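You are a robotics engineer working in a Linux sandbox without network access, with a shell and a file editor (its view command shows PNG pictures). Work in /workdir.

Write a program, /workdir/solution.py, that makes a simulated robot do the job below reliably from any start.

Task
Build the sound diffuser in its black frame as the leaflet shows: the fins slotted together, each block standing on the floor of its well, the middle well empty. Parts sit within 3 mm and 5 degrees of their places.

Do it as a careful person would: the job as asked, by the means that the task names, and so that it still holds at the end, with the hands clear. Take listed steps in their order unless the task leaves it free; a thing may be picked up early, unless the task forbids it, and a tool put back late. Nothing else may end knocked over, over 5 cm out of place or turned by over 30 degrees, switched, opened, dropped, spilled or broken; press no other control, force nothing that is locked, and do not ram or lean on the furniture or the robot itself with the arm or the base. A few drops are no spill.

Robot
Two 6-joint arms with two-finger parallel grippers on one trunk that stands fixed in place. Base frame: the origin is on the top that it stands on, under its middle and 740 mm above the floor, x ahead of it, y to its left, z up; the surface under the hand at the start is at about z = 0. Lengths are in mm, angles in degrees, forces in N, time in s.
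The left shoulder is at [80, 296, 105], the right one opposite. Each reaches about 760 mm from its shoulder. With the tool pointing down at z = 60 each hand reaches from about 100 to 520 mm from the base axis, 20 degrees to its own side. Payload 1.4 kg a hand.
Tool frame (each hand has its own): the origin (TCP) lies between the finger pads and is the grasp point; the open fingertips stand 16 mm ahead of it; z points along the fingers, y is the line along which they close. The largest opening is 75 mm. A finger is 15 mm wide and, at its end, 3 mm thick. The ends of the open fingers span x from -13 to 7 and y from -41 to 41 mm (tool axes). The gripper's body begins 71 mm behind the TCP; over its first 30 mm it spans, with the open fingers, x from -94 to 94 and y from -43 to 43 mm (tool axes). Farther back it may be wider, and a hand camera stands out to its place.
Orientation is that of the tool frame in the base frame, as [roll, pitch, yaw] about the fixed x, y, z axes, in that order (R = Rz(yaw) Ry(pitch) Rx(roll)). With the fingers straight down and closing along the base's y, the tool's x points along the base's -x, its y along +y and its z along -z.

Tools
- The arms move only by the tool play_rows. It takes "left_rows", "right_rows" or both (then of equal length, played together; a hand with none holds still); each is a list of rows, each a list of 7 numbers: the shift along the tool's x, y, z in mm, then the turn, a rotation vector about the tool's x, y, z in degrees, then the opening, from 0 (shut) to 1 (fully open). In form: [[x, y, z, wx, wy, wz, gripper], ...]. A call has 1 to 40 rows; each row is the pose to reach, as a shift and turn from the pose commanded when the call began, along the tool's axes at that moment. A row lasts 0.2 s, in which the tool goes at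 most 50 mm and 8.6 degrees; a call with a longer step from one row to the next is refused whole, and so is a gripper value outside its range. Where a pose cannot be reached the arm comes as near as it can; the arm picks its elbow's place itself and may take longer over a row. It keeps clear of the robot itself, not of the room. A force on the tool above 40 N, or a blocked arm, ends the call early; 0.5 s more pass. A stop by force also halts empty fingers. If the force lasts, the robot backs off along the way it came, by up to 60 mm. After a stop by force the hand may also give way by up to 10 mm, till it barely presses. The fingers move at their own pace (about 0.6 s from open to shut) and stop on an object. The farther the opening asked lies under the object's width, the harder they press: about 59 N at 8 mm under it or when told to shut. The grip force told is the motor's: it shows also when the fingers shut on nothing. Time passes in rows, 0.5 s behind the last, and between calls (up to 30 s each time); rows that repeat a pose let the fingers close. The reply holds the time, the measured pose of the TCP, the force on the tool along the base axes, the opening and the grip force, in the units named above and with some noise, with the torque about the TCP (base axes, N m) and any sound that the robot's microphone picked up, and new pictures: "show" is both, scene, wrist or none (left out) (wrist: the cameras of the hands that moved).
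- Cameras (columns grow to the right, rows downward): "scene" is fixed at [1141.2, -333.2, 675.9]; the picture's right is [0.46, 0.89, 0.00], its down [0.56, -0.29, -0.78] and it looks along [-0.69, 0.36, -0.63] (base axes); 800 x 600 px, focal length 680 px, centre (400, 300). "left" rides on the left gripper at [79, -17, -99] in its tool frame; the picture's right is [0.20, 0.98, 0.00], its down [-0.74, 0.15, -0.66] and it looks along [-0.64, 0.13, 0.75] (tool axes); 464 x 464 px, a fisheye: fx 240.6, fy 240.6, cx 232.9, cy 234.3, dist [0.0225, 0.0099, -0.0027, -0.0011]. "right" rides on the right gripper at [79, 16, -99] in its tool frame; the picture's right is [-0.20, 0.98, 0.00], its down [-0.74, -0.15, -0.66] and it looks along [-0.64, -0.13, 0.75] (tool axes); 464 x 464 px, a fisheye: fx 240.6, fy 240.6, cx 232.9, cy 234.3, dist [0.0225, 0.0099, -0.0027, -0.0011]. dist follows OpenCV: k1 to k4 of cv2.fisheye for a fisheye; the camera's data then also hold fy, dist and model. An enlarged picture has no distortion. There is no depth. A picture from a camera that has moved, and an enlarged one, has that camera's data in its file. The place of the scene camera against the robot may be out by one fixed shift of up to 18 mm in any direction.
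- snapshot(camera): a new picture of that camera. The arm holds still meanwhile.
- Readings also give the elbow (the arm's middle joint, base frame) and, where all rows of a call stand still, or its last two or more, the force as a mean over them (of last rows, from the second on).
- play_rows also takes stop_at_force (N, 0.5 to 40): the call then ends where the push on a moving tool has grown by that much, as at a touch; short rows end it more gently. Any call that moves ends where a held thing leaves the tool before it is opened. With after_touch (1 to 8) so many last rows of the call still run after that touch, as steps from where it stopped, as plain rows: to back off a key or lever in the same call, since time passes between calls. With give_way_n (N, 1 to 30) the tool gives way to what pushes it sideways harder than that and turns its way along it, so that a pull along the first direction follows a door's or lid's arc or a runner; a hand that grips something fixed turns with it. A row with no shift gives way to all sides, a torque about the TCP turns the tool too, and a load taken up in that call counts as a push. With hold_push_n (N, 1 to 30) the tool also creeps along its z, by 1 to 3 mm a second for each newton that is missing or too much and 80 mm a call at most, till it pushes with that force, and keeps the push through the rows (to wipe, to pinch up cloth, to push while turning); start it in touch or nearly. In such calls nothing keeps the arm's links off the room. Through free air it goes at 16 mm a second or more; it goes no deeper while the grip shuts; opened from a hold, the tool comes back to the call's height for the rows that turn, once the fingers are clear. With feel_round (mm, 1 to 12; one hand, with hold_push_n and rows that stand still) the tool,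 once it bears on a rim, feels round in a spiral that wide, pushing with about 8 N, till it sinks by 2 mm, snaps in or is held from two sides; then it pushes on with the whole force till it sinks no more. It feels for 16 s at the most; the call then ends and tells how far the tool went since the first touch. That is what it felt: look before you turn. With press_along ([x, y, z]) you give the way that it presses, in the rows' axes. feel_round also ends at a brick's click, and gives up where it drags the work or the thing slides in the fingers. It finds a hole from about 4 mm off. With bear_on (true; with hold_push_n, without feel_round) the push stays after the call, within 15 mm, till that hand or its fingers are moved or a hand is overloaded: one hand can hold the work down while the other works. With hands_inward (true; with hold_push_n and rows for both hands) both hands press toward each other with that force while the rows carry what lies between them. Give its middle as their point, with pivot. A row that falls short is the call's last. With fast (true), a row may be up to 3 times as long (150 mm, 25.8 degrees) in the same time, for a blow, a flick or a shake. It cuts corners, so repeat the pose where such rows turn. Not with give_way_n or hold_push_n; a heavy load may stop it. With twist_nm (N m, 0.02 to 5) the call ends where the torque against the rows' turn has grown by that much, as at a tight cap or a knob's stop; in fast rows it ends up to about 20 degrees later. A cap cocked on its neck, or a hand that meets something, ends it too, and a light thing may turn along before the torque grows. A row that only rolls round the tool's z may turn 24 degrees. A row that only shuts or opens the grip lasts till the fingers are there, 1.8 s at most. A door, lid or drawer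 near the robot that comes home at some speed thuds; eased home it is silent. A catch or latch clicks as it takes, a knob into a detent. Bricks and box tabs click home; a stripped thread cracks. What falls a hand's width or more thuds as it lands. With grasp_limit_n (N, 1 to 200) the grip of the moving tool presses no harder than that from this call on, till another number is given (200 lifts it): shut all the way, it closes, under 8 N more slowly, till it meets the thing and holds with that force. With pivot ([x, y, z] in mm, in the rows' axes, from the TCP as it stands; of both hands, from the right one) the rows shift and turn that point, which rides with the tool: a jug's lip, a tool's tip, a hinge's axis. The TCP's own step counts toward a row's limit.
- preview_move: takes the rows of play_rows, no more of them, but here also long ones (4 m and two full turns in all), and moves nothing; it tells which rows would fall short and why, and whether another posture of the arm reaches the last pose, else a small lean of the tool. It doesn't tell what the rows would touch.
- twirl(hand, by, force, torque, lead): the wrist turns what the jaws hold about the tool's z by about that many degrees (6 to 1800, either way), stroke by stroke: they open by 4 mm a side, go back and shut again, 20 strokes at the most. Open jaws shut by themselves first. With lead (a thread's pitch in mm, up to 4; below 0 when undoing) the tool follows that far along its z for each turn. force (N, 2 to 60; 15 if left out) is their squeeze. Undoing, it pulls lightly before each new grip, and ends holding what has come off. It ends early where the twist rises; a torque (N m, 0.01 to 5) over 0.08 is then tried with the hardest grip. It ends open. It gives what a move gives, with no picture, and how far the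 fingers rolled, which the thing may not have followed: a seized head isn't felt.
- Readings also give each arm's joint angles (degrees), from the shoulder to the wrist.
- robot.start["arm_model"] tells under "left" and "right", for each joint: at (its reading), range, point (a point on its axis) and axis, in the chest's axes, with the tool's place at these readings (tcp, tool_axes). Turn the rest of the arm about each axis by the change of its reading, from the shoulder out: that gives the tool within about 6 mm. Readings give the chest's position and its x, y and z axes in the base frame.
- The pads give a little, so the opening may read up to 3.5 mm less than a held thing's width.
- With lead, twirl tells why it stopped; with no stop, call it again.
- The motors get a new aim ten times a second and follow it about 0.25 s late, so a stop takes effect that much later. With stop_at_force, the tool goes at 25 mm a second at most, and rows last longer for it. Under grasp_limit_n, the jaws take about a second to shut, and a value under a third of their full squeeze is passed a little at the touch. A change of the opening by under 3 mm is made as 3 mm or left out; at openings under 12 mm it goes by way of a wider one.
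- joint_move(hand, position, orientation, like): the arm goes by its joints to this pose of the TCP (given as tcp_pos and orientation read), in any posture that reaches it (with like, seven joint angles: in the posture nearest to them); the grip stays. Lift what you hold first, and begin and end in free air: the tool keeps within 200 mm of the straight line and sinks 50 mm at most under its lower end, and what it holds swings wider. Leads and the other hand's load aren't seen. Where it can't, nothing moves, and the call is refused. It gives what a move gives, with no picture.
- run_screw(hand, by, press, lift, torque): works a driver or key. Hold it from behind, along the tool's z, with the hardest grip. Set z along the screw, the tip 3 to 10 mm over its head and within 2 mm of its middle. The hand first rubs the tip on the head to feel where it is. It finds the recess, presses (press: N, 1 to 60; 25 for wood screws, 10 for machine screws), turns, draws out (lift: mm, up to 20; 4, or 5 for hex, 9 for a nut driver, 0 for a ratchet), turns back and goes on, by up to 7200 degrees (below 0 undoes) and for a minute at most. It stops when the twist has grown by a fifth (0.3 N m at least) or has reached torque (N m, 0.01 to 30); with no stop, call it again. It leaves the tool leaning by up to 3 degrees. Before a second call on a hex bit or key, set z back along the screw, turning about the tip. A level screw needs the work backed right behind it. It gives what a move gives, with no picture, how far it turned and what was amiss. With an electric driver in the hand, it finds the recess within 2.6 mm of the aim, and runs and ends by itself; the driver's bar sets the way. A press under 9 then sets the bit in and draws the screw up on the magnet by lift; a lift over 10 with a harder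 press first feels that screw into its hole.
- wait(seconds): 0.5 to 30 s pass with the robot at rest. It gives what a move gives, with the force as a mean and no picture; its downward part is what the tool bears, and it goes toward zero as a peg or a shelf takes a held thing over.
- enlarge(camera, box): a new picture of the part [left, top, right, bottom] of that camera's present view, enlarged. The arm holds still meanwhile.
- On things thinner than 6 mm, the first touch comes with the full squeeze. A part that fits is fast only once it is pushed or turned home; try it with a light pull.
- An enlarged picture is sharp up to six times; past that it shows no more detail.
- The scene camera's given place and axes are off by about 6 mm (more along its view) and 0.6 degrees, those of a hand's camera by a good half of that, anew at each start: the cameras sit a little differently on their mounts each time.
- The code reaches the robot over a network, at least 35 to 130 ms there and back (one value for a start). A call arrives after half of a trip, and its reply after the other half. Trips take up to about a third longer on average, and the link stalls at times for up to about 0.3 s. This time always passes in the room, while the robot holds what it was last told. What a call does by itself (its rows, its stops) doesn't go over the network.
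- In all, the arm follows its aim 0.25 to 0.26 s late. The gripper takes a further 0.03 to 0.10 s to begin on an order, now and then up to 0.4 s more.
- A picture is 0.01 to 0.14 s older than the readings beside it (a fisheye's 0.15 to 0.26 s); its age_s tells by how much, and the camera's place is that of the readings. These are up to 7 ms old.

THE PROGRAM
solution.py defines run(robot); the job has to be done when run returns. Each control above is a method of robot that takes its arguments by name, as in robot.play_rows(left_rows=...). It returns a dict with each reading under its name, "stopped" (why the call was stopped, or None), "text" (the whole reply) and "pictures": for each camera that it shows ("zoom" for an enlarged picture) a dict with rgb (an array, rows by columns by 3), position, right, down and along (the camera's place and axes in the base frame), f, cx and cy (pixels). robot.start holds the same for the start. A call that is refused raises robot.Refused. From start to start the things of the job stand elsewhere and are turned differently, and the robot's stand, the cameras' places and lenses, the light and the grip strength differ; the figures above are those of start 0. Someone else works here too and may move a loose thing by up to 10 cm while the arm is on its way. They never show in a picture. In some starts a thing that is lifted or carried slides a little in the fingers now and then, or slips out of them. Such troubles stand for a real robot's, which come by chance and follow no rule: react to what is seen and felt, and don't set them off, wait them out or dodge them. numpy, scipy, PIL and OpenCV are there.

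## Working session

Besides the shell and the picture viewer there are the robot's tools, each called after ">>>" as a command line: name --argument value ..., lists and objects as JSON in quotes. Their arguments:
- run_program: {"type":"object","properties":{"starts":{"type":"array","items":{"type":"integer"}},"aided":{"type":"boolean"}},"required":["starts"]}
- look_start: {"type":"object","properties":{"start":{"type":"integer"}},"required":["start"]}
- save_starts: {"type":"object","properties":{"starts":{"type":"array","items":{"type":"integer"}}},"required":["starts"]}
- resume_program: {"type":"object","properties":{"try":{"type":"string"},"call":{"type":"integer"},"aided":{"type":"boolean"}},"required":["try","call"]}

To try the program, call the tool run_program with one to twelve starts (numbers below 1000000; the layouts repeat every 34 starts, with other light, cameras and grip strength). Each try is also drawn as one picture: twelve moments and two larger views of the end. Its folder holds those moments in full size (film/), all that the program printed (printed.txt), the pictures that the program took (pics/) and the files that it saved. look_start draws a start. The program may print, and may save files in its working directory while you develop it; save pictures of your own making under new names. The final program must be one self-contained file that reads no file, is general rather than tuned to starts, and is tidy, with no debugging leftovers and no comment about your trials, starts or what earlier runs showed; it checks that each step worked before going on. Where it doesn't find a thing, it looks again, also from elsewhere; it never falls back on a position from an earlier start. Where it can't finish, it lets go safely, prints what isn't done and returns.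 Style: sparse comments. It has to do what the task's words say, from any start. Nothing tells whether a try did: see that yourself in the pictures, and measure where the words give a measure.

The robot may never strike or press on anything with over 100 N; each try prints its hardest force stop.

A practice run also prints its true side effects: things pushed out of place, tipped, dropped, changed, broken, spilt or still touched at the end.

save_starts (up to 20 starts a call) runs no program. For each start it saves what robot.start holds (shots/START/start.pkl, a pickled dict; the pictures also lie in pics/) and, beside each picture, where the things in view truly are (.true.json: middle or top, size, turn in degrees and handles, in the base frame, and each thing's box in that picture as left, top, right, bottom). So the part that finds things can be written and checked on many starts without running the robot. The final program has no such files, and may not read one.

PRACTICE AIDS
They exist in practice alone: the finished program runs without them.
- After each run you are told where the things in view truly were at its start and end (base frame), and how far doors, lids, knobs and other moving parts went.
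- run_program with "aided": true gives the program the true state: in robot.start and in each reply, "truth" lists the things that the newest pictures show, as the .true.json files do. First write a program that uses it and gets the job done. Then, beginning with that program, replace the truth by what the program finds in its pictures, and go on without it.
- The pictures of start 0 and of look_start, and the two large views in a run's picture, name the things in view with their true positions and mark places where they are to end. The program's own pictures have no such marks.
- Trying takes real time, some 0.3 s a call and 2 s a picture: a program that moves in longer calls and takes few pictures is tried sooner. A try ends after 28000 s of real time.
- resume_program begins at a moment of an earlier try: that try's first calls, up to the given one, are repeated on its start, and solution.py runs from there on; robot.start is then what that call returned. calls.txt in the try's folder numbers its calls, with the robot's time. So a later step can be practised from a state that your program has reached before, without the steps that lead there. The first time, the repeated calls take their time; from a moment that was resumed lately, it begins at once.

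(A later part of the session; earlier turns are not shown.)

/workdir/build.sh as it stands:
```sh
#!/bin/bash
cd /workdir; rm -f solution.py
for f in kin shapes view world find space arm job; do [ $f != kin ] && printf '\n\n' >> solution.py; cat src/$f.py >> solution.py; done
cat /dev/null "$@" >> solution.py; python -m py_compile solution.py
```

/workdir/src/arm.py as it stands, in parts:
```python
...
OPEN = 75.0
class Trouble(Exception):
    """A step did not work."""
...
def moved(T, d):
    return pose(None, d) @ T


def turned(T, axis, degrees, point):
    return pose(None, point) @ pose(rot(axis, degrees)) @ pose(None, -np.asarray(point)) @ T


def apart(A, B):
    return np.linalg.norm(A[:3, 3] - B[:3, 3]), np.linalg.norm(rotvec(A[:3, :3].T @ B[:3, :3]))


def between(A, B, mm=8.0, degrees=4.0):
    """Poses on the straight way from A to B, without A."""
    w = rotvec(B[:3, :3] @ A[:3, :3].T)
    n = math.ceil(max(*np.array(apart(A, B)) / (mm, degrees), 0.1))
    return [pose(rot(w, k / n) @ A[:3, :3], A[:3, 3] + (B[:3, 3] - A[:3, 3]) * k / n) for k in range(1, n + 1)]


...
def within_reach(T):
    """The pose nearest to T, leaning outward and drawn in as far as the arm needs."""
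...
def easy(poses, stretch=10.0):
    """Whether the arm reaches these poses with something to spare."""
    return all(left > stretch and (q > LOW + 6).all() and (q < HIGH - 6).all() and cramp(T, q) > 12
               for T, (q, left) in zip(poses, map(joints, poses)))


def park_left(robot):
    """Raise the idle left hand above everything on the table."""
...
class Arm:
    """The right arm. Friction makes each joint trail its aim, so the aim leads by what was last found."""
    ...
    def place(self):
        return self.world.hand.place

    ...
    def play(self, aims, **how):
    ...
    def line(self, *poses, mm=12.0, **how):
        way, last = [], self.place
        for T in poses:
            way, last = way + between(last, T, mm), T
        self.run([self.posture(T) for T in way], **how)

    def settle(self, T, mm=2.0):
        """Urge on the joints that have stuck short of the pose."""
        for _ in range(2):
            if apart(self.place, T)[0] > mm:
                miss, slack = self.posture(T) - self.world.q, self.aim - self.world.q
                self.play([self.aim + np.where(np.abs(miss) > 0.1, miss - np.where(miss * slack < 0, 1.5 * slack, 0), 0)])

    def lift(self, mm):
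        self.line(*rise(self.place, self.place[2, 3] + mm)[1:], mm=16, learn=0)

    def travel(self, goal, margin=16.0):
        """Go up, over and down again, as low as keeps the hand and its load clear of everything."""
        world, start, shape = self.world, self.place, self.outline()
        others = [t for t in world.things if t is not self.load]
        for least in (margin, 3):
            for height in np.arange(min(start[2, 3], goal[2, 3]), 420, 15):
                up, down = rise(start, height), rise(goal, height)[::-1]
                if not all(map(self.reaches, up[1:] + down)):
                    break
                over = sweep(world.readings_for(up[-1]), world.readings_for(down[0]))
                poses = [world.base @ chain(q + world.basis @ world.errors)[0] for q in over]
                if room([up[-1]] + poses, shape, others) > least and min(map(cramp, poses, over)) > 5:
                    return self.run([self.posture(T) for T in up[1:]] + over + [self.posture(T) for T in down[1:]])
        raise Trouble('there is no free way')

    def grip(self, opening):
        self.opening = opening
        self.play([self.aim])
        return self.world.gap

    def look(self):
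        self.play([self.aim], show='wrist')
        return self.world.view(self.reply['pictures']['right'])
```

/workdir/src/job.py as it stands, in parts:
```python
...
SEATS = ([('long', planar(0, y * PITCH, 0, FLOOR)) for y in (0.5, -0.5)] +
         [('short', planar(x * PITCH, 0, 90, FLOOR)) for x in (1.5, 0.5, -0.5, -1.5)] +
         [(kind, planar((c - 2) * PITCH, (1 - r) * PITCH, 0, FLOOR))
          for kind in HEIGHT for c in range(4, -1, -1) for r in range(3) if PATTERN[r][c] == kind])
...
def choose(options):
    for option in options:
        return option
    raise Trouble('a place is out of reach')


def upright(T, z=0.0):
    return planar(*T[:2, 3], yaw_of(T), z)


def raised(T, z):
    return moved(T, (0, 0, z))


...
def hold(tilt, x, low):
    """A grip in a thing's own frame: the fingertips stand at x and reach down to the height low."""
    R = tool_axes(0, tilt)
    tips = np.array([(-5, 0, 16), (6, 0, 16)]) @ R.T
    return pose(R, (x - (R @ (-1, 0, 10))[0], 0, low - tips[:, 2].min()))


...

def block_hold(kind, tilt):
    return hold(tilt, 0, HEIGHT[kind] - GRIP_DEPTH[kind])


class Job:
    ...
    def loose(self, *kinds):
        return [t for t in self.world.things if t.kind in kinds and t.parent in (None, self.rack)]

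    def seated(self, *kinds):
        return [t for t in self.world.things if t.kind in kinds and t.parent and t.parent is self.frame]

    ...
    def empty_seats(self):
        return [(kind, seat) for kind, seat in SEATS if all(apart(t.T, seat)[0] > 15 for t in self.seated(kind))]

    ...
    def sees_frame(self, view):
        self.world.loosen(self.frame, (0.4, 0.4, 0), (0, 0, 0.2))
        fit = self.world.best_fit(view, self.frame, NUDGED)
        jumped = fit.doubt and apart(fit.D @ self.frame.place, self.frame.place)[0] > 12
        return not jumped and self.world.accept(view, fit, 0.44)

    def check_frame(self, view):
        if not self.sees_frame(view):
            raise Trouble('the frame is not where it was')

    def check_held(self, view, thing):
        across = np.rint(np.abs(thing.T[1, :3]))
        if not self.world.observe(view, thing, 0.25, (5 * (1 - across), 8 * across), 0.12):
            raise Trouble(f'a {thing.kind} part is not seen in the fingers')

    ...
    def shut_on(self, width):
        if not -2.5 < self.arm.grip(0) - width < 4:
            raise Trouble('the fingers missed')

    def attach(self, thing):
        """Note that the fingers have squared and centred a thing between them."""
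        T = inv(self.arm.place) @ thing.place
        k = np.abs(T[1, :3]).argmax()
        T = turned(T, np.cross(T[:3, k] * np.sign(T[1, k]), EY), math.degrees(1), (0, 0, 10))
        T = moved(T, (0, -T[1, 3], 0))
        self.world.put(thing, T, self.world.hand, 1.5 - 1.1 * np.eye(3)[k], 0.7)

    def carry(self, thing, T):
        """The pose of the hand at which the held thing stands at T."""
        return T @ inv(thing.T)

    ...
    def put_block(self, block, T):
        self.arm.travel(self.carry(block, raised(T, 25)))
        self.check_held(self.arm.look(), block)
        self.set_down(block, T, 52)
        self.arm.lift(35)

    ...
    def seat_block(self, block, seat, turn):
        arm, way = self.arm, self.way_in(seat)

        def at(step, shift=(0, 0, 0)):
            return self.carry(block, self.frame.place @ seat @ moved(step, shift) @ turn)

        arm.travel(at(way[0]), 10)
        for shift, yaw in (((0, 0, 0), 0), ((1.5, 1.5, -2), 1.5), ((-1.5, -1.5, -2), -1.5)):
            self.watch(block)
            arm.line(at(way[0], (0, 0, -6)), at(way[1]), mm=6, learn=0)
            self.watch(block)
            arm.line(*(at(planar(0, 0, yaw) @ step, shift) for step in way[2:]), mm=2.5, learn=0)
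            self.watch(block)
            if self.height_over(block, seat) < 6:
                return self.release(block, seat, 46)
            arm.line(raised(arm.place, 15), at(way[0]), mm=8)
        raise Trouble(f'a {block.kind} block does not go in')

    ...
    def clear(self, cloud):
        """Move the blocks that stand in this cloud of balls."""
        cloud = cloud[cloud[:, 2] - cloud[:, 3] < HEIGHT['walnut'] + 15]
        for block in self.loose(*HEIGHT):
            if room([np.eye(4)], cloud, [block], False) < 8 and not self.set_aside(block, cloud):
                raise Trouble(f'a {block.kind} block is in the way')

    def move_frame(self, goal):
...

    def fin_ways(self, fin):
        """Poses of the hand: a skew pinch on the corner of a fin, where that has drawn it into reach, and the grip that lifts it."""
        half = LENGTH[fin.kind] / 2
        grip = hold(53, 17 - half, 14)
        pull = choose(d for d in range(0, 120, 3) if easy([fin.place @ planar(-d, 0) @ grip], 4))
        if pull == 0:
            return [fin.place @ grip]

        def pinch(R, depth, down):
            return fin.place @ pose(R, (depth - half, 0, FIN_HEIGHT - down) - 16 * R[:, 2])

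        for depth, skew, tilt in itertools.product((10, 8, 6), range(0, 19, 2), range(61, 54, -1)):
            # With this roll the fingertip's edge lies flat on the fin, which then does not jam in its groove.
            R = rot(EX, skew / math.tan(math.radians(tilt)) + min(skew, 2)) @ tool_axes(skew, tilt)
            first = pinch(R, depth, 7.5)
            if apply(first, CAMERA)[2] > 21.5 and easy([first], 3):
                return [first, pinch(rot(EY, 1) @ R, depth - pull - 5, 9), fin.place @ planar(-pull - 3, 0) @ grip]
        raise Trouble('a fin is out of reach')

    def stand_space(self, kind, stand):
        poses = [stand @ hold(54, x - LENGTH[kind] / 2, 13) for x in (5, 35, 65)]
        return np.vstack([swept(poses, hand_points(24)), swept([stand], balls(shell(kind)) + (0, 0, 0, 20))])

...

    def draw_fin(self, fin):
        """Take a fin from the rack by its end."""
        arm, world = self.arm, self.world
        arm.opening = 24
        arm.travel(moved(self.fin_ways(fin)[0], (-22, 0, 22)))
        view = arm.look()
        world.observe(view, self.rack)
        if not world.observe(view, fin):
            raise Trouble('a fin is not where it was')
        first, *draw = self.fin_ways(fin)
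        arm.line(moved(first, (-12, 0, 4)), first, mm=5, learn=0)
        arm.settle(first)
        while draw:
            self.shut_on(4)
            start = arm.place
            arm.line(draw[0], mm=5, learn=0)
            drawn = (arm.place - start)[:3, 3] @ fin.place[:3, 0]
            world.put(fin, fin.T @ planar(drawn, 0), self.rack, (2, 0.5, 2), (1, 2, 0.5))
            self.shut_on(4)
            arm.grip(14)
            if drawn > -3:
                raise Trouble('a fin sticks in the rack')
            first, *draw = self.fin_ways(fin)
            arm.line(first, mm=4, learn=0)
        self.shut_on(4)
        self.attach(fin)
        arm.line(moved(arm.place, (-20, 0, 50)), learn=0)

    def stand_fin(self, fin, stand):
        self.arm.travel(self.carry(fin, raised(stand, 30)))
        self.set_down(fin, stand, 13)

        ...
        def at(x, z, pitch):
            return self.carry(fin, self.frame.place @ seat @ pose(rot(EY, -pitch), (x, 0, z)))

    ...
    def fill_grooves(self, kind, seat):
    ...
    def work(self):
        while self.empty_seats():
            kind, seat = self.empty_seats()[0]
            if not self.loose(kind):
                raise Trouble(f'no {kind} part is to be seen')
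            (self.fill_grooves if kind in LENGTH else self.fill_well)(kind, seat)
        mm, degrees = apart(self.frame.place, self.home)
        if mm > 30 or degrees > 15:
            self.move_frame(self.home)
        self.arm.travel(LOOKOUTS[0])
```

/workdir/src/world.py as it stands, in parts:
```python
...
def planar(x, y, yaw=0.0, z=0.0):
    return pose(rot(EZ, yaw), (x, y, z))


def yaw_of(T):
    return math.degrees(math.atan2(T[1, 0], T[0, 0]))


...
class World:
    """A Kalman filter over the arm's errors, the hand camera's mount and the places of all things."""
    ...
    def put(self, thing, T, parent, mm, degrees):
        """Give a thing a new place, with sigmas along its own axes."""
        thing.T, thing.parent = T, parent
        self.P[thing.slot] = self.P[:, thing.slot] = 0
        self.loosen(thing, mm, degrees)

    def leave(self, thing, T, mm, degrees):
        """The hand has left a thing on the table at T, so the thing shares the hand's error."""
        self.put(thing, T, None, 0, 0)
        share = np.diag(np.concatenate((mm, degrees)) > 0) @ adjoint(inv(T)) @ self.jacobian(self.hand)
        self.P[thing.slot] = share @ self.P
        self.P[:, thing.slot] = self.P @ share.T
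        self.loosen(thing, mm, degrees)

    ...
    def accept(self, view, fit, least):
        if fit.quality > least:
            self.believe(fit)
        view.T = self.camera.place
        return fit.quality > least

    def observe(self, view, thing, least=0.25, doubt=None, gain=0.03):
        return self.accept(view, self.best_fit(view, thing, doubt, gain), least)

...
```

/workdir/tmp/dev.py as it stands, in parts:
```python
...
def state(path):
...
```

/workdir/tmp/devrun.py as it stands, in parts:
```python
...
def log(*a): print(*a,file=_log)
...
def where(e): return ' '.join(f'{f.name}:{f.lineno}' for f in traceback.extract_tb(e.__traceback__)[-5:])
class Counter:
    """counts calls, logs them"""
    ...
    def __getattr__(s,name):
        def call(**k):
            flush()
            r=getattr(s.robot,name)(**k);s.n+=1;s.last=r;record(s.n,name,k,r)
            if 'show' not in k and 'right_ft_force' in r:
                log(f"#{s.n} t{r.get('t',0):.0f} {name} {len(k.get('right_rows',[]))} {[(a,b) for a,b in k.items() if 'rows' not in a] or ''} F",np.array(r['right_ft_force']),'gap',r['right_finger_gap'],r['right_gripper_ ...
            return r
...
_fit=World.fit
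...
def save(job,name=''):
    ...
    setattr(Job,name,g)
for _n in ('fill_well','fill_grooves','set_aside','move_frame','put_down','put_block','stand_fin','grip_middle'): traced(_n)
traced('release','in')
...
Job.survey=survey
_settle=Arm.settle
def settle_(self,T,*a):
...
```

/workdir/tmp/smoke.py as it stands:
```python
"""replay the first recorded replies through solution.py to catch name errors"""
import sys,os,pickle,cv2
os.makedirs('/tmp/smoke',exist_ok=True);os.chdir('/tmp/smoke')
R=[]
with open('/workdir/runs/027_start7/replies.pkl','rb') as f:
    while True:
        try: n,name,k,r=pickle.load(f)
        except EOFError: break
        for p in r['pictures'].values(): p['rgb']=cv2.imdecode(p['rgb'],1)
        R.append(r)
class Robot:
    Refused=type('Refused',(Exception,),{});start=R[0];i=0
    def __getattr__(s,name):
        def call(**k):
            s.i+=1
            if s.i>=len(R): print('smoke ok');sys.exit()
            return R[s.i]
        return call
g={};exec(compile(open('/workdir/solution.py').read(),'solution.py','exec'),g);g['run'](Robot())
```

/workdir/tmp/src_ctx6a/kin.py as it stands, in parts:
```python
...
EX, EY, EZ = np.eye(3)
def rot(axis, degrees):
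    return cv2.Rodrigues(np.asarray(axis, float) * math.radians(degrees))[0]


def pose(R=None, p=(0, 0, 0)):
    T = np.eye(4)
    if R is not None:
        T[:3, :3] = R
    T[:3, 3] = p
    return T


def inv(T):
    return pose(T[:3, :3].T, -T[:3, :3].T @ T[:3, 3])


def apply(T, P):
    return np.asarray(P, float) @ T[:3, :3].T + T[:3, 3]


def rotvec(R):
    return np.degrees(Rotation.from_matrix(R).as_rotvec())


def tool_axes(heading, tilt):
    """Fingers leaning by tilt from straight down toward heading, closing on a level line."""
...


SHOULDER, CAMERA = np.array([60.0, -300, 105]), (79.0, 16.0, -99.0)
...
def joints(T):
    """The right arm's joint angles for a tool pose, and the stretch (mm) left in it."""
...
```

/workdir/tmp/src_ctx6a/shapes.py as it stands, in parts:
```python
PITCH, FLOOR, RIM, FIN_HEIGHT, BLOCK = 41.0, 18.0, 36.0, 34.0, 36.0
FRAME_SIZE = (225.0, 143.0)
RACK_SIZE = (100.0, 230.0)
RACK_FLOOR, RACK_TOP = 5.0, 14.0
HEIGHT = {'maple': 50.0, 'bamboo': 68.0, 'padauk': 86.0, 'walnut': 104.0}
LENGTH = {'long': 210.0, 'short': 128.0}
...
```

```bash
cd /workdir && cat tmp/pulls.py; python tmp/pulls.py 031 2>&1 | head -50; sed -n 368,400p tmp/src_ctx6a/job.py; cat tmp/dev.py; ls runs | tail -40
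```

```text
import re,sys,glob
for f in sorted(glob.glob(f'runs/{sys.argv[1]}_start*/log.txt')):
    L=open(f).read().split('\n')
    for i,l in enumerate(L):
        if 'settled miss' in l:
            nums=lambda s:[float(x) for x in re.findall(r'-?\d+\.?\d*',s)]
            pre=next(L[j] for j in range(i,0,-1) if 'line to' in L[j]);a=nums(pre);b=nums(l)
            post=[(j,L[j]) for j in range(i,min(i+8,len(L))) if 'line to' in L[j]]
            c=nums(post[0][1]);F=nums(L[post[0][0]-1].split(' F ')[1])
            pulled=c[0]>a[0]-300 and abs(c[2]-a[2])<12
            s=f'{f[14:16]:3} y{a[1]:5.0f} first dz{a[5]:5.1f} dx{a[3]:5.1f} | settled dx{b[0]:5.1f} dy{b[1]:5.1f} dz{b[2]:5.1f}'
            if pulled:
                d=nums(post[1][1]) if len(post)>1 else [0]*6
                s+=f' | pull {a[0]-c[0]:3.0f} miss {c[3]:5.1f} {c[4]:5.1f} {c[5]:5.1f} pitch{c[7]:5.1f} F{F[0]:5.1f} gap{F[3]:4.1f} | regrip {d[3]:5.1f} {d[4]:5.1f} {d[5]:5.1f}'
            print(s)
0/  y   35 first dz  2.0 dx -2.2 | settled dx  0.2 dy -0.5 dz  0.3 | pull  32 miss   5.3  -1.5   3.2 pitch -1.1 F  7.8 gap 2.6 | regrip  -1.2   3.0   0.8
0/  y   71 first dz  1.6 dx -3.3 | settled dx -2.7 dy -3.4 dz-20.2 | pull  65 miss   4.6  -0.7   4.4 pitch -1.4 F  6.5 gap 3.0 | regrip  -1.0   2.9   4.2
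0/  y -117 first dz  3.0 dx -1.0 | settled dx  0.8 dy  0.8 dz  0.7
0/  y  -79 first dz  2.2 dx -0.5 | settled dx -0.2 dy  0.2 dz -0.2
0/  y  -41 first dz  1.6 dx -1.5 | settled dx  0.2 dy  0.0 dz  1.6 | pull  20 miss   4.7  -1.5   5.0 pitch -1.2 F  4.4 gap 2.6 | regrip  -4.3   1.3  -7.2
0/  y   -4 first dz  0.8 dx -2.5 | settled dx  1.1 dy  0.7 dz  0.7 | pull  44 miss   9.4  -2.4   7.0 pitch -2.3 F  8.3 gap 2.6 | regrip   1.7   0.9   8.5
1/  y   40 first dz  2.7 dx -2.5 | settled dx -0.1 dy  0.1 dz  0.2 | pull  59 miss  12.8  -3.8   8.0 pitch -2.8 F 10.2 gap 2.6 | regrip   0.1  -0.6   1.8
1/  y   74 first dz  7.1 dx -1.5 | settled dx  0.2 dy -0.0 dz -4.5 | pull  92 miss  11.8  -6.4   8.6 pitch -2.2 F  5.4 gap 3.0 | regrip   1.1   0.8   2.0
1/  y -111 first dz  1.8 dx -1.0 | settled dx  0.8 dy -0.5 dz -0.4 | pull  14 miss   3.4  -1.6   2.1 pitch -1.0 F 12.3 gap 3.0 | regrip  -0.9   2.6  -1.0
1/  y  -73 first dz  3.2 dx -0.4 | settled dx  0.4 dy -0.9 dz -0.1 | pull  29 miss   4.2  -1.5   1.9 pitch -1.1 F  7.0 gap 3.0 | regrip  -0.7   1.6   2.6
1/  y  -36 first dz 10.3 dx -0.1 | settled dx  0.0 dy -0.4 dz -3.0 | pull  47 miss   6.8  -2.5   0.1 pitch -1.4 F  7.9 gap 3.0 | regrip   1.4   0.3   6.1
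1/  y   -2 first dz  6.7 dx  0.1 | settled dx -1.9 dy -2.5 dz -5.9 | pull  71 miss   8.8  -2.9  10.4 pitch -2.5 F  8.3 gap 3.0 | regrip   0.5  -0.8   3.7
2/  y   40 first dz  0.6 dx -1.4 | settled dx  0.5 dy  0.4 dz -0.0 | pull  44 miss  10.5  -1.3   4.2 pitch -2.0 F  8.1 gap 2.9 | regrip   3.0  -1.6   1.3
2/  y   76 first dz  2.0 dx -2.5 | settled dx -0.1 dy -1.3 dz -1.0 | pull  80 miss   4.9  -0.9   0.1 pitch -0.6 F  5.7 gap 2.9 | regrip   1.9  -0.6   1.8
2/  y -110 first dz  2.6 dx  0.6 | settled dx -0.5 dy -0.1 dz -3.4
2/  y  -72 first dz -1.3 dx  0.1 | settled dx  0.3 dy  0.3 dz  0.4 | pull  17 miss   3.0  -0.4   2.1 pitch -0.7 F  7.6 gap 2.9 | regrip  -0.7   2.2  -0.4
2/  y  -34 first dz  2.3 dx -1.0 | settled dx  0.6 dy  0.4 dz -0.3 | pull  35 miss   3.7  -0.8   1.8 pitch -0.8 F  7.8 gap 2.9 | regrip  -0.6   0.7   1.1
2/  y    2 first dz  3.2 dx  0.8 | settled dx  2.3 dy  1.3 dz  6.3 | pull  59 miss  11.8  -1.3  15.2 pitch -2.9 F  9.3 gap 2.6 | regrip  -0.1  -1.9   1.3
3/  y   43 first dz  2.5 dx -2.6 | settled dx  0.1 dy -1.4 dz -0.9 | pull  32 miss   4.2  -1.2   1.7 pitch -0.7 F  2.4 gap 2.8 | regrip  -0.9   2.8   1.7
3/  y   78 first dz  3.8 dx -2.7 | settled dx -0.1 dy  0.5 dz -0.2 | pull  65 miss  13.2  -4.5   6.9 pitch -2.6 F 12.7 gap 2.8 | regrip   0.0  -2.0  -0.9
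3/  y -109 first dz  1.5 dx -1.6 | settled dx  0.5 dy -0.8 dz  0.1
3/  y  -71 first dz  2.9 dx -1.5 | settled dx -0.7 dy -1.1 dz -1.1
3/  y  -33 first dz  2.9 dx -1.6 | settled dx  0.3 dy  0.1 dz  0.6 | pull  23 miss   4.3  -0.6   2.5 pitch -1.0 F  8.2 gap 2.8 | regrip  -0.8   2.2   0.8
3/  y    4 first dz  2.8 dx -1.8 | settled dx -0.1 dy -1.0 dz  0.2 | pull  47 miss  10.1  -1.5   6.1 pitch -2.2 F  3.9 gap 2.8 | regrip   0.7  -2.5   1.6
4/  y   38 first dz  2.3 dx -2.9 | settled dx  1.6 dy -0.2 dz -1.3 | pull  38 miss   2.8  -0.7   0.4 pitch -0.6 F  1.9 gap 3.1 | regrip  -2.6   1.9   1.7
4/  y   74 first dz  3.3 dx -2.8 | settled dx  0.6 dy -1.3 dz -0.6 | pull  71 miss  12.8  -5.0   6.5 pitch -2.5 F  1.2 gap 2.9 | regrip  -0.7  -0.3   3.1
4/  y -114 first dz  3.5 dx -1.4 | settled dx -0.3 dy -1.0 dz -2.8
4/  y  -76 first dz  1.9 dx -2.4 | settled dx -0.3 dy  0.4 dz -1.0 | pull   8 miss   3.4  -0.7   1.9 pitch -0.8 F  5.3 gap 2.9 | regrip  -2.0   4.1   0.4
4/  y  -38 first dz  3.1 dx -1.7 | settled dx  1.5 dy -1.5 dz  7.2 | pull  29 miss   6.4  -0.1   7.8 pitch -1.9 F  6.6 gap 2.8 | regrip  -0.6   3.7   4.4
4/  y   -1 first dz  3.2 dx -1.8 | settled dx -0.8 dy  1.4 dz  0.0 | pull  50 miss   7.5  -1.9   3.8 pitch -1.7 F  7.3 gap 2.9 | regrip   0.1   0.9   5.6
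5/  y   34 first dz  2.0 dx -2.3 | settled dx  0.7 dy -0.1 dz -2.8 | pull  41 miss   2.2  -1.4  -3.1 pitch -0.2 F  6.1 gap 3.1 | regrip  -1.7   3.0  -0.8
5/  y   68 first dz -0.3 dx -3.1 | settled dx  0.6 dy -1.4 dz -5.6 | pull  74 miss  11.9  -6.8   4.0 pitch -2.2 F  8.7 gap 3.1 | regrip  -0.2   0.3  -1.9
5/  y -119 first dz  1.7 dx -0.4 | settled dx -0.4 dy  1.0 dz  1.7
5/  y  -81 first dz  1.9 dx -1.0 | settled dx  0.4 dy  1.3 dz -0.6 | pull  11 miss   3.7  -2.0   1.9 pitch -0.8 F  8.6 gap 2.9 | regrip  -1.1   2.1   0.9
5/  y  -43 first dz  1.8 dx -1.0 | settled dx  1.3 dy  0.2 dz  1.5 | pull  32 miss   4.6  -0.7   3.8 pitch -1.0 F  0.9 gap 2.7 | regrip  -1.3   2.3   1.7
5/  y   -7 first dz  4.2 dx -0.3 | settled dx -0.1 dy -1.4 dz -4.2 | pull  53 miss   7.9  -2.4   7.6 pitch -1.9 F  7.6 gap 2.9 | regrip  -0.7   0.3   5.1
6/  y   32 first dz  2.3 dx -1.9 | settled dx  0.6 dy -0.5 dz -0.5 | pull  35 miss   4.8  -0.6   2.5 pitch -0.9 F  7.4 gap 3.1 | regrip  -1.2   3.5   0.2
6/  y   68 first dz  2.0 dx -2.0 | settled dx  0.2 dy  0.7 dz  0.6 | pull  65 miss  13.3  -5.4   8.8 pitch -2.4 F  6.7 gap 2.7 | regrip  -1.1   0.2  -1.8
6/  y -120 first dz  2.9 dx -0.5 | settled dx  0.2 dy  0.6 dz -1.8
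6/  y  -82 first dz  3.3 dx -0.7 | settled dx  0.8 dy -0.4 dz -1.1
6/  y  -44 first dz  2.7 dx -1.1 | settled dx  0.1 dy -1.0 dz  1.6 | pull  23 miss   2.8  -0.7   4.8 pitch -1.1 F  9.9 gap 2.7 | regrip  -1.1   2.1   0.8
6/  y   -7 first dz  4.1 dx -0.4 | settled dx -0.4 dy  0.4 dz  1.3 | pull  44 miss   7.2  -1.6   5.5 pitch -1.5 F  8.2 gap 2.7 | regrip   1.7   0.3   6.9
7/  y   43 first dz-14.3 dx -5.5 | settled dx -5.3 dy -2.0 dz-12.1 | pull  59 miss   9.2  -2.8   0.9 pitch -2.1 F  6.6 gap 3.0 | regrip  -0.1  -0.3   1.8
7/  y   77 first dz -1.7 dx -2.6 | settled dx  0.6 dy  0.7 dz  3.6 | pull  95 miss   0.9  -2.2  -5.4 pitch  0.7 F  7.6 gap 2.8 | regrip  -3.4  -3.2 -12.0
            self.take_fin(fin)
            self.regrip(fin, seat)
            self.seat_fin(fin, seat)
        else:
            block = min(self.loose(kind), key=lambda b: math.dist(b.place[:2, 3], (60, -300)))
            self.seat_block(block, seat, self.take_block(block, self.frame.place @ seat, way_in(seat)))

    def push_back(self):
        """Push the finished diffuser back to its place, with both fingertips on its wall."""
        arm, frame = self.arm, self.frame
        push = planar(0, -FRAME_SIZE[1] / 2 - 8, 90) @ hold(46, 0, 10)
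        goals = [self.home @ planar(0, 16, -turn) @ push for turn in range(0, 22, 3)]
        goal = next((T for T in goals if easy([T], 25)), goals[-1])
        arm.opening = OPEN
        for _ in range(3):
            mm, degrees = apart(frame.place, self.home)
            if mm < 35 and degrees < 24:
                return
            arm.travel(moved(frame.place @ planar(0, -25) @ push, (0, 0, 25)))
            self.check_frame(arm.look())
            arm.line(frame.place @ planar(0, -12) @ push, frame.place @ push, goal, mm=8, learn=0)
            self.world.leave(frame, upright(arm.place @ inv(push)), 8, 6)
            arm.line(moved(frame.place @ planar(0, -40) @ push, (0, 0, 30)), learn=0)
            self.check_frame(arm.look())

    def work(self):
        park_left(self.arm.robot)
        self.survey()
        for kind, seat in SEATS:
            for attempt in range(3):
                try:
                    self.fill(kind, seat)
                    break
import json,pickle,os,sys,glob
for _f in ('kin','shapes','view','world','find','space','arm','job'): exec(compile(open(f'/workdir/src/{_f}.py').read(),_f+'.py','exec'))
np.set_printoptions(precision=2,suppress=True,linewidth=200)
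def loadpic(f):
    j=json.load(open(f+'.json'));j['rgb']=cv2.imread(f+'.png')[:,:,::-1];return j
def body(kind,T): return (T,SHAPES[kind],MATERIAL[kind])
def draw(view,e,sc=2,g=0.7,w=None):
    im=(255*(view.rgb[:,:,::-1]/255.)**g).astype(np.uint8);im=cv2.resize(im,None,fx=sc,fy=sc,interpolation=cv2.INTER_CUBIC)
    if w is None: w=e.nearest(np.zeros(len(e.P)),1.2)[1]
    for u,k in zip(e.uv,w): cv2.circle(im,tuple(np.int32(((u+.5)*sc-.5)*16)),16,(0,255,0) if k>.25 else (0,0,255),-1,cv2.LINE_AA,4)
    return im
def fitcam(view,bodies,wanted,reaches=(30,20,12,6,4,3),extra=None):
    for reach in reaches:
        e=Edges(view,bodies,wanted,reach);c=e.P.mean(0)
        J=np.column_stack([e.slope,np.cross(e.P-c,e.slope)]);d=np.zeros(6)
        for wd in (reach/1.5,reach/2,reach/3,reach/3):
            o,w=e.nearest(J@d,wd)
            d=np.linalg.solve((J.T*w)@J+np.diag([1e-2]*3+[1e2]*3),(J.T*w)@o)
        view.T=inv(pose(None,c)@twist(d)@pose(None,-c))@view.T
    e=Edges(view,bodies,wanted,4);o,w=e.nearest(np.zeros(len(e.P)),1.5)
    return e,np.sqrt((w*o*o).sum()/w.sum()),w.mean()
def rd(r): return pose(Rotation.from_euler('xyz',r['right_orientation'],degrees=True).as_matrix(),r['right_tcp_pos'])
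def truth(s):
    T={}
    for c in ('scene','left','right'):
        j=json.load(open(f'/workdir/shots/{s%34}/pics/000_{c}.true.json'))
        for t in (j if isinstance(j,list) else j.get('things',j)): T[(t['name'],round(t['centre'][0]),round(t['centre'][1]))]=t
    return list(T.values())
def overlay(view,bodies,sc=1.5,g=.75):
    return draw(view,Edges(view,bodies,range(len(bodies)-1),3,4),sc,g)
def state(path):
    def build(o,seen):
        if isinstance(o,dict) and '__c' in o:
            if id(o) not in seen:
                seen[id(o)]=x=object.__new__(globals()[o['__c']]);x.__dict__.update({k:build(v,seen) for k,v in o.items() if k!='__c'})
            return seen[id(o)]
        if isinstance(o,(list,tuple)): return type(o)([build(v,seen) for v in o])
        if isinstance(o,dict): return {k:build(v,seen) for k,v in o.items()}
        return o
    job=object.__new__(Job);job.__dict__.update(build(pickle.load(open('/workdir/runs/'+path,'rb')),{}));return job
def replies(run):
    out=[]
    with open(f'/workdir/runs/{run}/replies.pkl','rb') as f:
        while True:
            try: n,name,k,r=pickle.load(f)
            except EOFError: return out
            for p in r['pictures'].values(): p['rgb']=cv2.imdecode(p['rgb'],1)
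            out.append((n,name,k,r))
def scatter(sets,xr,yr,title='',w=380,h=300):
    im=np.full((h,w,3),255,np.uint8)
    X=lambda x:int((x-xr[0])/(xr[1]-xr[0])*w);Y=lambda y:int(h-(y-yr[0])/(yr[1]-yr[0])*h)
    for v in np.arange(math.ceil(yr[0]),yr[1],max(1,round((yr[1]-yr[0])/8))): cv2.line(im,(0,Y(v)),(w,Y(v)),(220,220,220));cv2.putText(im,f'{v:g}',(2,Y(v)),0,.35,(0,0,0))
    for v in np.linspace(*xr,5)[1:-1]: cv2.line(im,(X(v),0),(X(v),h),(220,220,220));cv2.putText(im,f'{v:.3g}',(X(v),h-4),0,.35,(0,0,0))
    for (x,y),c in zip(sets,[(0,0,255),(0,160,0),(255,0,0),(0,0,0),(0,160,255),(200,0,200)]*5):
        for a,b in zip(x,y): cv2.circle(im,(X(a),Y(b)),2,c,-1)
    cv2.putText(im,title,(30,14),0,.45,(0,0,0));cv2.rectangle(im,(0,0),(w-1,h-1),(0,0,0));return im
025_start2
025_start3
025_start4
026_start1
026_start2
026_start3
026_start4
027_start10
027_start12
027_start13
027_start14
027_start15
027_start16
027_start35
027_start6
027_start69
027_start7
028_start1
028_start3
028_start4
028_start7
029_start1
029_start3
029_start4
029_start7
030_start1
030_start3
030_start4
030_start7
031_start0
031_start1
031_start2
031_start3
031_start4
031_start5
031_start6
031_start7
032_start7
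033_start7
034_start7
```

```bash
cd /workdir && mkdir -p tmp/src_ctx8a && cp src/*.py tmp/src_ctx8a/ && python - <<'EOF'
import re
def sub(path, old, new):
    s=open(path).read(); assert s.count(old)==1,(path,old,s.count(old)); open(path,'w').write(s.replace(old,new))
A='src/arm.py';J='src/job.py'
s=open(A).read()
i=s.index('    def settle(self');j=s.index('    def lift(self')
s=s[:i]+'''    def creep(self, *poses):
        """Go slowly to a pose near the end of the arm's reach, and lower the shoulder if the hand has stuck above it."""
        self.line(*poses, poses[-1], poses[-1], mm=3, learn=0)
        for _ in range(2):
            high = (self.place - poses[-1])[2, 3]
            if high > 2:
                step = np.eye(6)[1] * math.degrees(min(high - 0.5, 5) / math.dist(self.place[:2, 3], SHOULDER[:2]))
                self.play([self.aim + step * k for k in (0.33, 0.67, 1, 1)])

'''+s[j:]
open(A,'w').write(s)
sub(A,'for least in (margin, 3):','for least in (margin, margin / 2, 3):')
sub(A,'''    def grip(self, opening):
        self.opening = opening
        self.play([self.aim])
''','''    def grip(self, opening, force=200):
        self.opening = opening
        self.play([self.aim] * (1 if force == 200 else 4), grasp_limit_n=force)
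''')
sub(J,'''def block_hold(kind, tilt):''','''def racked(fin, x):
    """The pose of a fin drawn to x in its groove: once its middle is past the rack, its near end rests on the table."""
    edge = -RACK_SIZE[0] / 2
    tip = math.degrees(RACK_FLOOR / (edge - x + LENGTH[fin.kind] / 2)) if x < edge else 0
    return turned(planar(x, fin.T[1, 3], 0, RACK_FLOOR), EY, -tip, (edge, 0, RACK_FLOOR))


def block_hold(kind, tilt):''')
s=open(J).read()
i=s.index('    def fin_ways(self');j=s.index('    def stand_space(self')
s=s[:i]+'''    def fin_ways(self, fin):
        """Poses of the hand: the grip on a fin's end or, if that is too far, a skew pinch on its corner that draws it nearer."""
        x, half = fin.T[0, 3], LENGTH[fin.kind] / 2
        end, grip = self.rack.place @ planar(x - half, fin.T[1, 3], 0, RACK_FLOOR), hold(53, 17, 14)
        if easy([end @ grip], 5):
            return [end @ grip]
        pull = min(choose(d for d in range(18, 140, 3) if easy([end @ planar(-d, 0) @ grip], 14)), x + half + 20)

        def pinch(R, depth, down):
            return end @ pose(R, (depth, 0, FIN_HEIGHT - down) - 16 * R[:, 2])

        for (depth, stretch), skew, tilt in itertools.product(((10, 9), (10, 6), (9, 3), (7, 3)), range(0, 21, 2), range(61, 54, -1)):
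            # With this roll the fingertip's edge lies flat on the fin, which then does not jam in its groove.
            R = rot(EX, skew / math.tan(math.radians(tilt)) + min(skew, 2)) @ tool_axes(skew, tilt)
            first = pinch(R, depth, 8)
            if apply(first, CAMERA)[2] > 21 and easy([first], stretch):
                return [first, pinch(R, depth - 12, 8), pinch(tool_axes(0, 55), depth - pull, 11)]
        raise Trouble('a fin is out of reach')

'''+s[j:]
i=s.index('    def draw_fin(self');j=s.index('    def stand_fin(self')
s=s[:i]+'''    def pull_fin(self, fin, way):
        """Draw a fin along its groove, pinching so lightly that it is neither twisted nor lifted out."""
        arm, start = self.arm, self.arm.place
        try:
            if arm.grip(0, 12) > 1.5:
                arm.line(*way, mm=3, learn=0)
        finally:
            drawn = apply(inv(self.rack.place), [apply(T, 16 * EZ) for T in (start, arm.place)])[:, 0] @ (-1, 1)
            self.world.put(fin, racked(fin, fin.T[0, 3] + drawn), self.rack, (2, 0.4, 0.5), (0.5, 1, 0.3))
        arm.grip(24)

    def draw_fin(self, fin):
        """Take a fin from the rack by its end."""
        arm, world = self.arm, self.world
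        arm.opening = 24
        arm.travel(moved(self.fin_ways(fin)[0], (-22, 0, 22)))
        for _ in range(5):
            view = arm.look()
            world.observe(view, self.rack)
            if not world.seek(view, fin, [racked(fin, x) for x in np.arange(fin.T[0, 3] - 8, 5, 4)], 0.25, ((1, 0, 0), (0, 0.4, 0))):
                raise Trouble('a fin is not where it was')
            first, *draw = self.fin_ways(fin)
            arm.creep(moved(first, (-12, 0, 5)), first)
            if not draw:
                self.shut_on(4)
                self.attach(fin)
                return arm.line(moved(arm.place, (-20, 0, 50)), learn=0)
            self.pull_fin(fin, draw)
            arm.line(moved(self.fin_ways(fin)[0], (-26, 0, 18)), learn=0)
        raise Trouble('a fin sticks in the rack')

'''+s[j:]
# frame
i=s.index('    # Fins')
s=s[:i]+'''    def push_home(self):
        """Push the finished diffuser toward its first place, with both fingertips on its wall."""
        arm, frame = self.arm, self.frame
        push = planar(0, -FRAME_SIZE[1] / 2 - 6, 90) @ hold(52, 0, 15)
        turn = np.clip(yaw_of(inv(frame.place) @ self.home), -10, 10)
        goal = planar(*self.home[:2, 3], yaw_of(frame.place) + turn) @ push
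        arm.opening = OPEN
        arm.travel(raised(frame.place @ planar(0, -25) @ push, 25))
        self.check_frame(arm.look())
        arm.line(frame.place @ planar(0, -12) @ push, frame.place @ push, goal, mm=8, learn=0)
        arm.line(moved(goal, 0.8 * (goal - arm.place)[:3, 3] * (1, 1, 0)), mm=8, learn=0)
        self.world.leave(frame, upright(arm.place @ inv(push)), (6, 6, 0), (0, 0, 5))
        arm.line(raised(frame.place @ planar(0, -30) @ push, 30), learn=0)
        self.check_frame(arm.look())

'''+s[i:]
open(J,'w').write(s)
sub(J,'''        mm, degrees = apart(self.frame.place, self.home)
        if mm > 30 or degrees > 15:
            self.move_frame(self.home)
''','''        for _ in range(3):
            if (inv(self.frame.place) @ self.home)[1, 3] > 20:
                self.push_home()
''')
sub(J,"return not jumped and self.world.accept(view, fit, 0.44)","return not jumped and self.world.accept(view, fit, 0.35 if self.seated(*HEIGHT) else 0.44)")
sub(J,"(5 * (1 - across), 8 * across), 0.12)","((5, 5, 8) * (1 - across), 8 * across), 0.12)")
sub(J,"        arm.travel(at(way[0]), 10)\n","        arm.travel(within_reach(raised(at(way[0]), 15)), 28)\n")
sub(J,"self.arm.travel(self.carry(block, raised(T, 25)))","self.arm.travel(self.carry(block, raised(T, 25)), 24)")
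D='tmp/devrun.py'
s=open(D).read();i=s.index('_settle=Arm.settle')
s=s[:i]+'''_creep=Arm.creep
def creep(self,*P):
    _creep(self,*P);T=P[-1];log('     crept miss',self.place[:3,3]-T[:3,3],rotvec(self.place[:3,:3]@T[:3,:3].T),'stretch',round(joints(T)[1],1))
Arm.creep=creep
_seek=World.seek
def seek(self,view,thing,guesses,*a,**k):
    World.fit=quiet;_q.clear();old=thing.T
    try: ok=_seek(self,view,thing,guesses,*a,**k)
    finally: World.fit=fit
    log(f'     seek {thing.kind} {ok}',' '.join(f'{100*q:.0f}' for q in _q),'from',old[:3,3],'to',thing.T[:3,3],rotvec(thing.T[:3,:3]));return ok
_q=[]
def quiet(self,*a,**k):
    f=_fit(self,*a,**k);_q.append(f.quality);return f
World.seek=seek
'''
s=s.replace("'stand_fin','grip_middle')","'stand_fin','grip_middle','pull_fin','push_home')").replace("for a,b in k.items() if 'rows' not in a]","for a,b in k.items() if 'rows' not in a and b!=200]")
open(D,'w').write(s)
EOF
cat > tmp/exp9.py <<'EOF'
def proceed(job,step):
    seen=collections.Counter()
    for attempt in range(20):
        try:
            step();step=job.recover;job.work();job.arm.look();log('=== DONE');print('DONE');return
        except Trouble as trouble:
            step=job.recover
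            log('!!! TROUBLE',trouble,where(trouble));print('trouble at',job.arm.robot.n,str(trouble)[:70]);save(job,'trouble')
            job.arm.robot.snapshot(camera='scene')
            seen[len(job.empty_seats()),str(trouble)[:12]]+=1
            if max(seen.values())>(5 if 'fingers' in str(trouble) else 2): return
def main(robot):
    job=Job(Counter(robot));park_left(job.arm.robot);proceed(job,job.survey)
EOF
ls runs/031_start6/state*.pkl | tail -4; ls runs/031_start*/state0[01]*.pkl; cat > tmp/t60.py <<'EOF'
exec(open('/workdir/tmp/dev.py').read())
for p in sorted(glob.glob('runs/031_start*/state0[01]*.pkl')):
    job=state(p[5:]);out=[]
    for fin in job.loose(*LENGTH):
        try: w=job.fin_ways(fin)
        except Trouble: out.append('XX');continue
        if len(w)>1:
            way=between(w[1],w[2],3);out.append(f'[sk{math.degrees(math.atan2(w[0][1,2],w[0][0,2])):.0f} st{joints(w[0])[1]:.0f} pull{(apply(w[0],16*EZ)-apply(w[2],16*EZ))[0]:.0f} min{min(joints(T)[1] for T in way):.0f}]')
        else: out.append(f'st{joints(w[0])[1]:.0f}')
    print(p[9:15],*out, np.round(job.home[:2,3]),round(yaw_of(job.home)))
EOF
python tmp/t60.py
```

```text
runs/031_start6/state359.pkl
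runs/031_start6/state373.pkl
runs/031_start6/state387.pkl
runs/031_start6/state401.pkl
runs/031_start0/state009.pkl
runs/031_start1/state009.pkl
runs/031_start2/state009.pkl
runs/031_start3/state009.pkl
runs/031_start4/state009.pkl
runs/031_start5/state009.pkl
runs/031_start6/state009.pkl
runs/031_start7/state009.pkl
start0 st19 [sk-0 st35 pull18 min37] [sk-0 st18 pull30 min29] [sk6 st11 pull54 min21] [sk-0 st10 pull42 min20] [sk12 st12 pull78 min22] [483. -81.] 4
start1 [sk0 st30 pull18 min33] [sk0 st16 pull33 min28] [sk7 st10 pull51 min21] [sk29 st10 pull75 min23] [sk10 st12 pull63 min22] [sk26 st9 pull99 min20] [526. -16.] -5
start2 st8 [sk0 st24 pull24 min32] [sk4 st14 pull45 min25] [sk15 st12 pull66 min23] [sk7 st14 pull54 min24] [sk20 st13 pull90 min23] [502. -53.] -24
start3 st18 [sk1 st35 pull18 min37] [sk1 st18 pull30 min29] [sk8 st11 pull54 min22] [sk1 st12 pull39 min22] [sk13 st14 pull72 min24] [507. -74.] -8
start4 st13 [sk-0 st29 pull18 min31] [sk-0 st12 pull39 min23] [sk12 st12 pull63 min23] [sk4 st13 pull51 min23] [sk14 st10 pull84 min21] [490. -86.] 8
start5 st9 [sk-0 st25 pull24 min33] [sk3 st15 pull42 min26] [sk12 st9 pull66 min21] [sk3 st10 pull54 min21] [sk17 st10 pull87 min20] [494. -35.] -2
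start6 st16 [sk-1 st32 pull18 min34] [sk-1 st15 pull33 min26] [sk9 st12 pull57 min23] [sk3 st17 pull45 min27] [sk11 st10 pull78 min20] [ 493. -105.] 0
start7 [sk1 st28 pull18 min31] [sk1 st15 pull33 min26] [sk10 st12 pull54 min24] [sk21 st6 pull75 min18] [sk10 st12 pull63 min22] [sk30 st12 pull96 min24] [524. -25.] 9
```

```bash
cd /workdir && cat > tmp/exp12.py <<'EOF'
SEATS_ALL=SEATS
def main(robot):
    job=Job(Counter(robot));park_left(job.arm.robot)
    def work(self=job):
        while self.empty_seats()[0][0] in LENGTH: self.fill_grooves(*self.empty_seats()[0])
    Job.work=work
    proceed(job,job.survey)
EOF
./build.sh tmp/devrun.py tmp/exp9.py tmp/exp12.py && python tmp/smoke.py; tail -3 /tmp/smoke/log.txt; time python tmp/mock.py 031_start1/state009.pkl 031_start2/state009.pkl
```

```text
smoke ok
=== fill_grooves long [ 0.  20.5 18. ]
=== move_frame [ 493.2  -211.34    0.  ]
=== set_aside ('maple', array([ 424.49, -210.77,    0.  ]))
031_start1/state009.pkl ok 277 693 cpu 19 [2. 0.]
031_start2/state009.pkl ok 288 729 cpu 28 [2. 2.]
real	0m47.707s
user	0m47.440s
sys	0m0.063s
```

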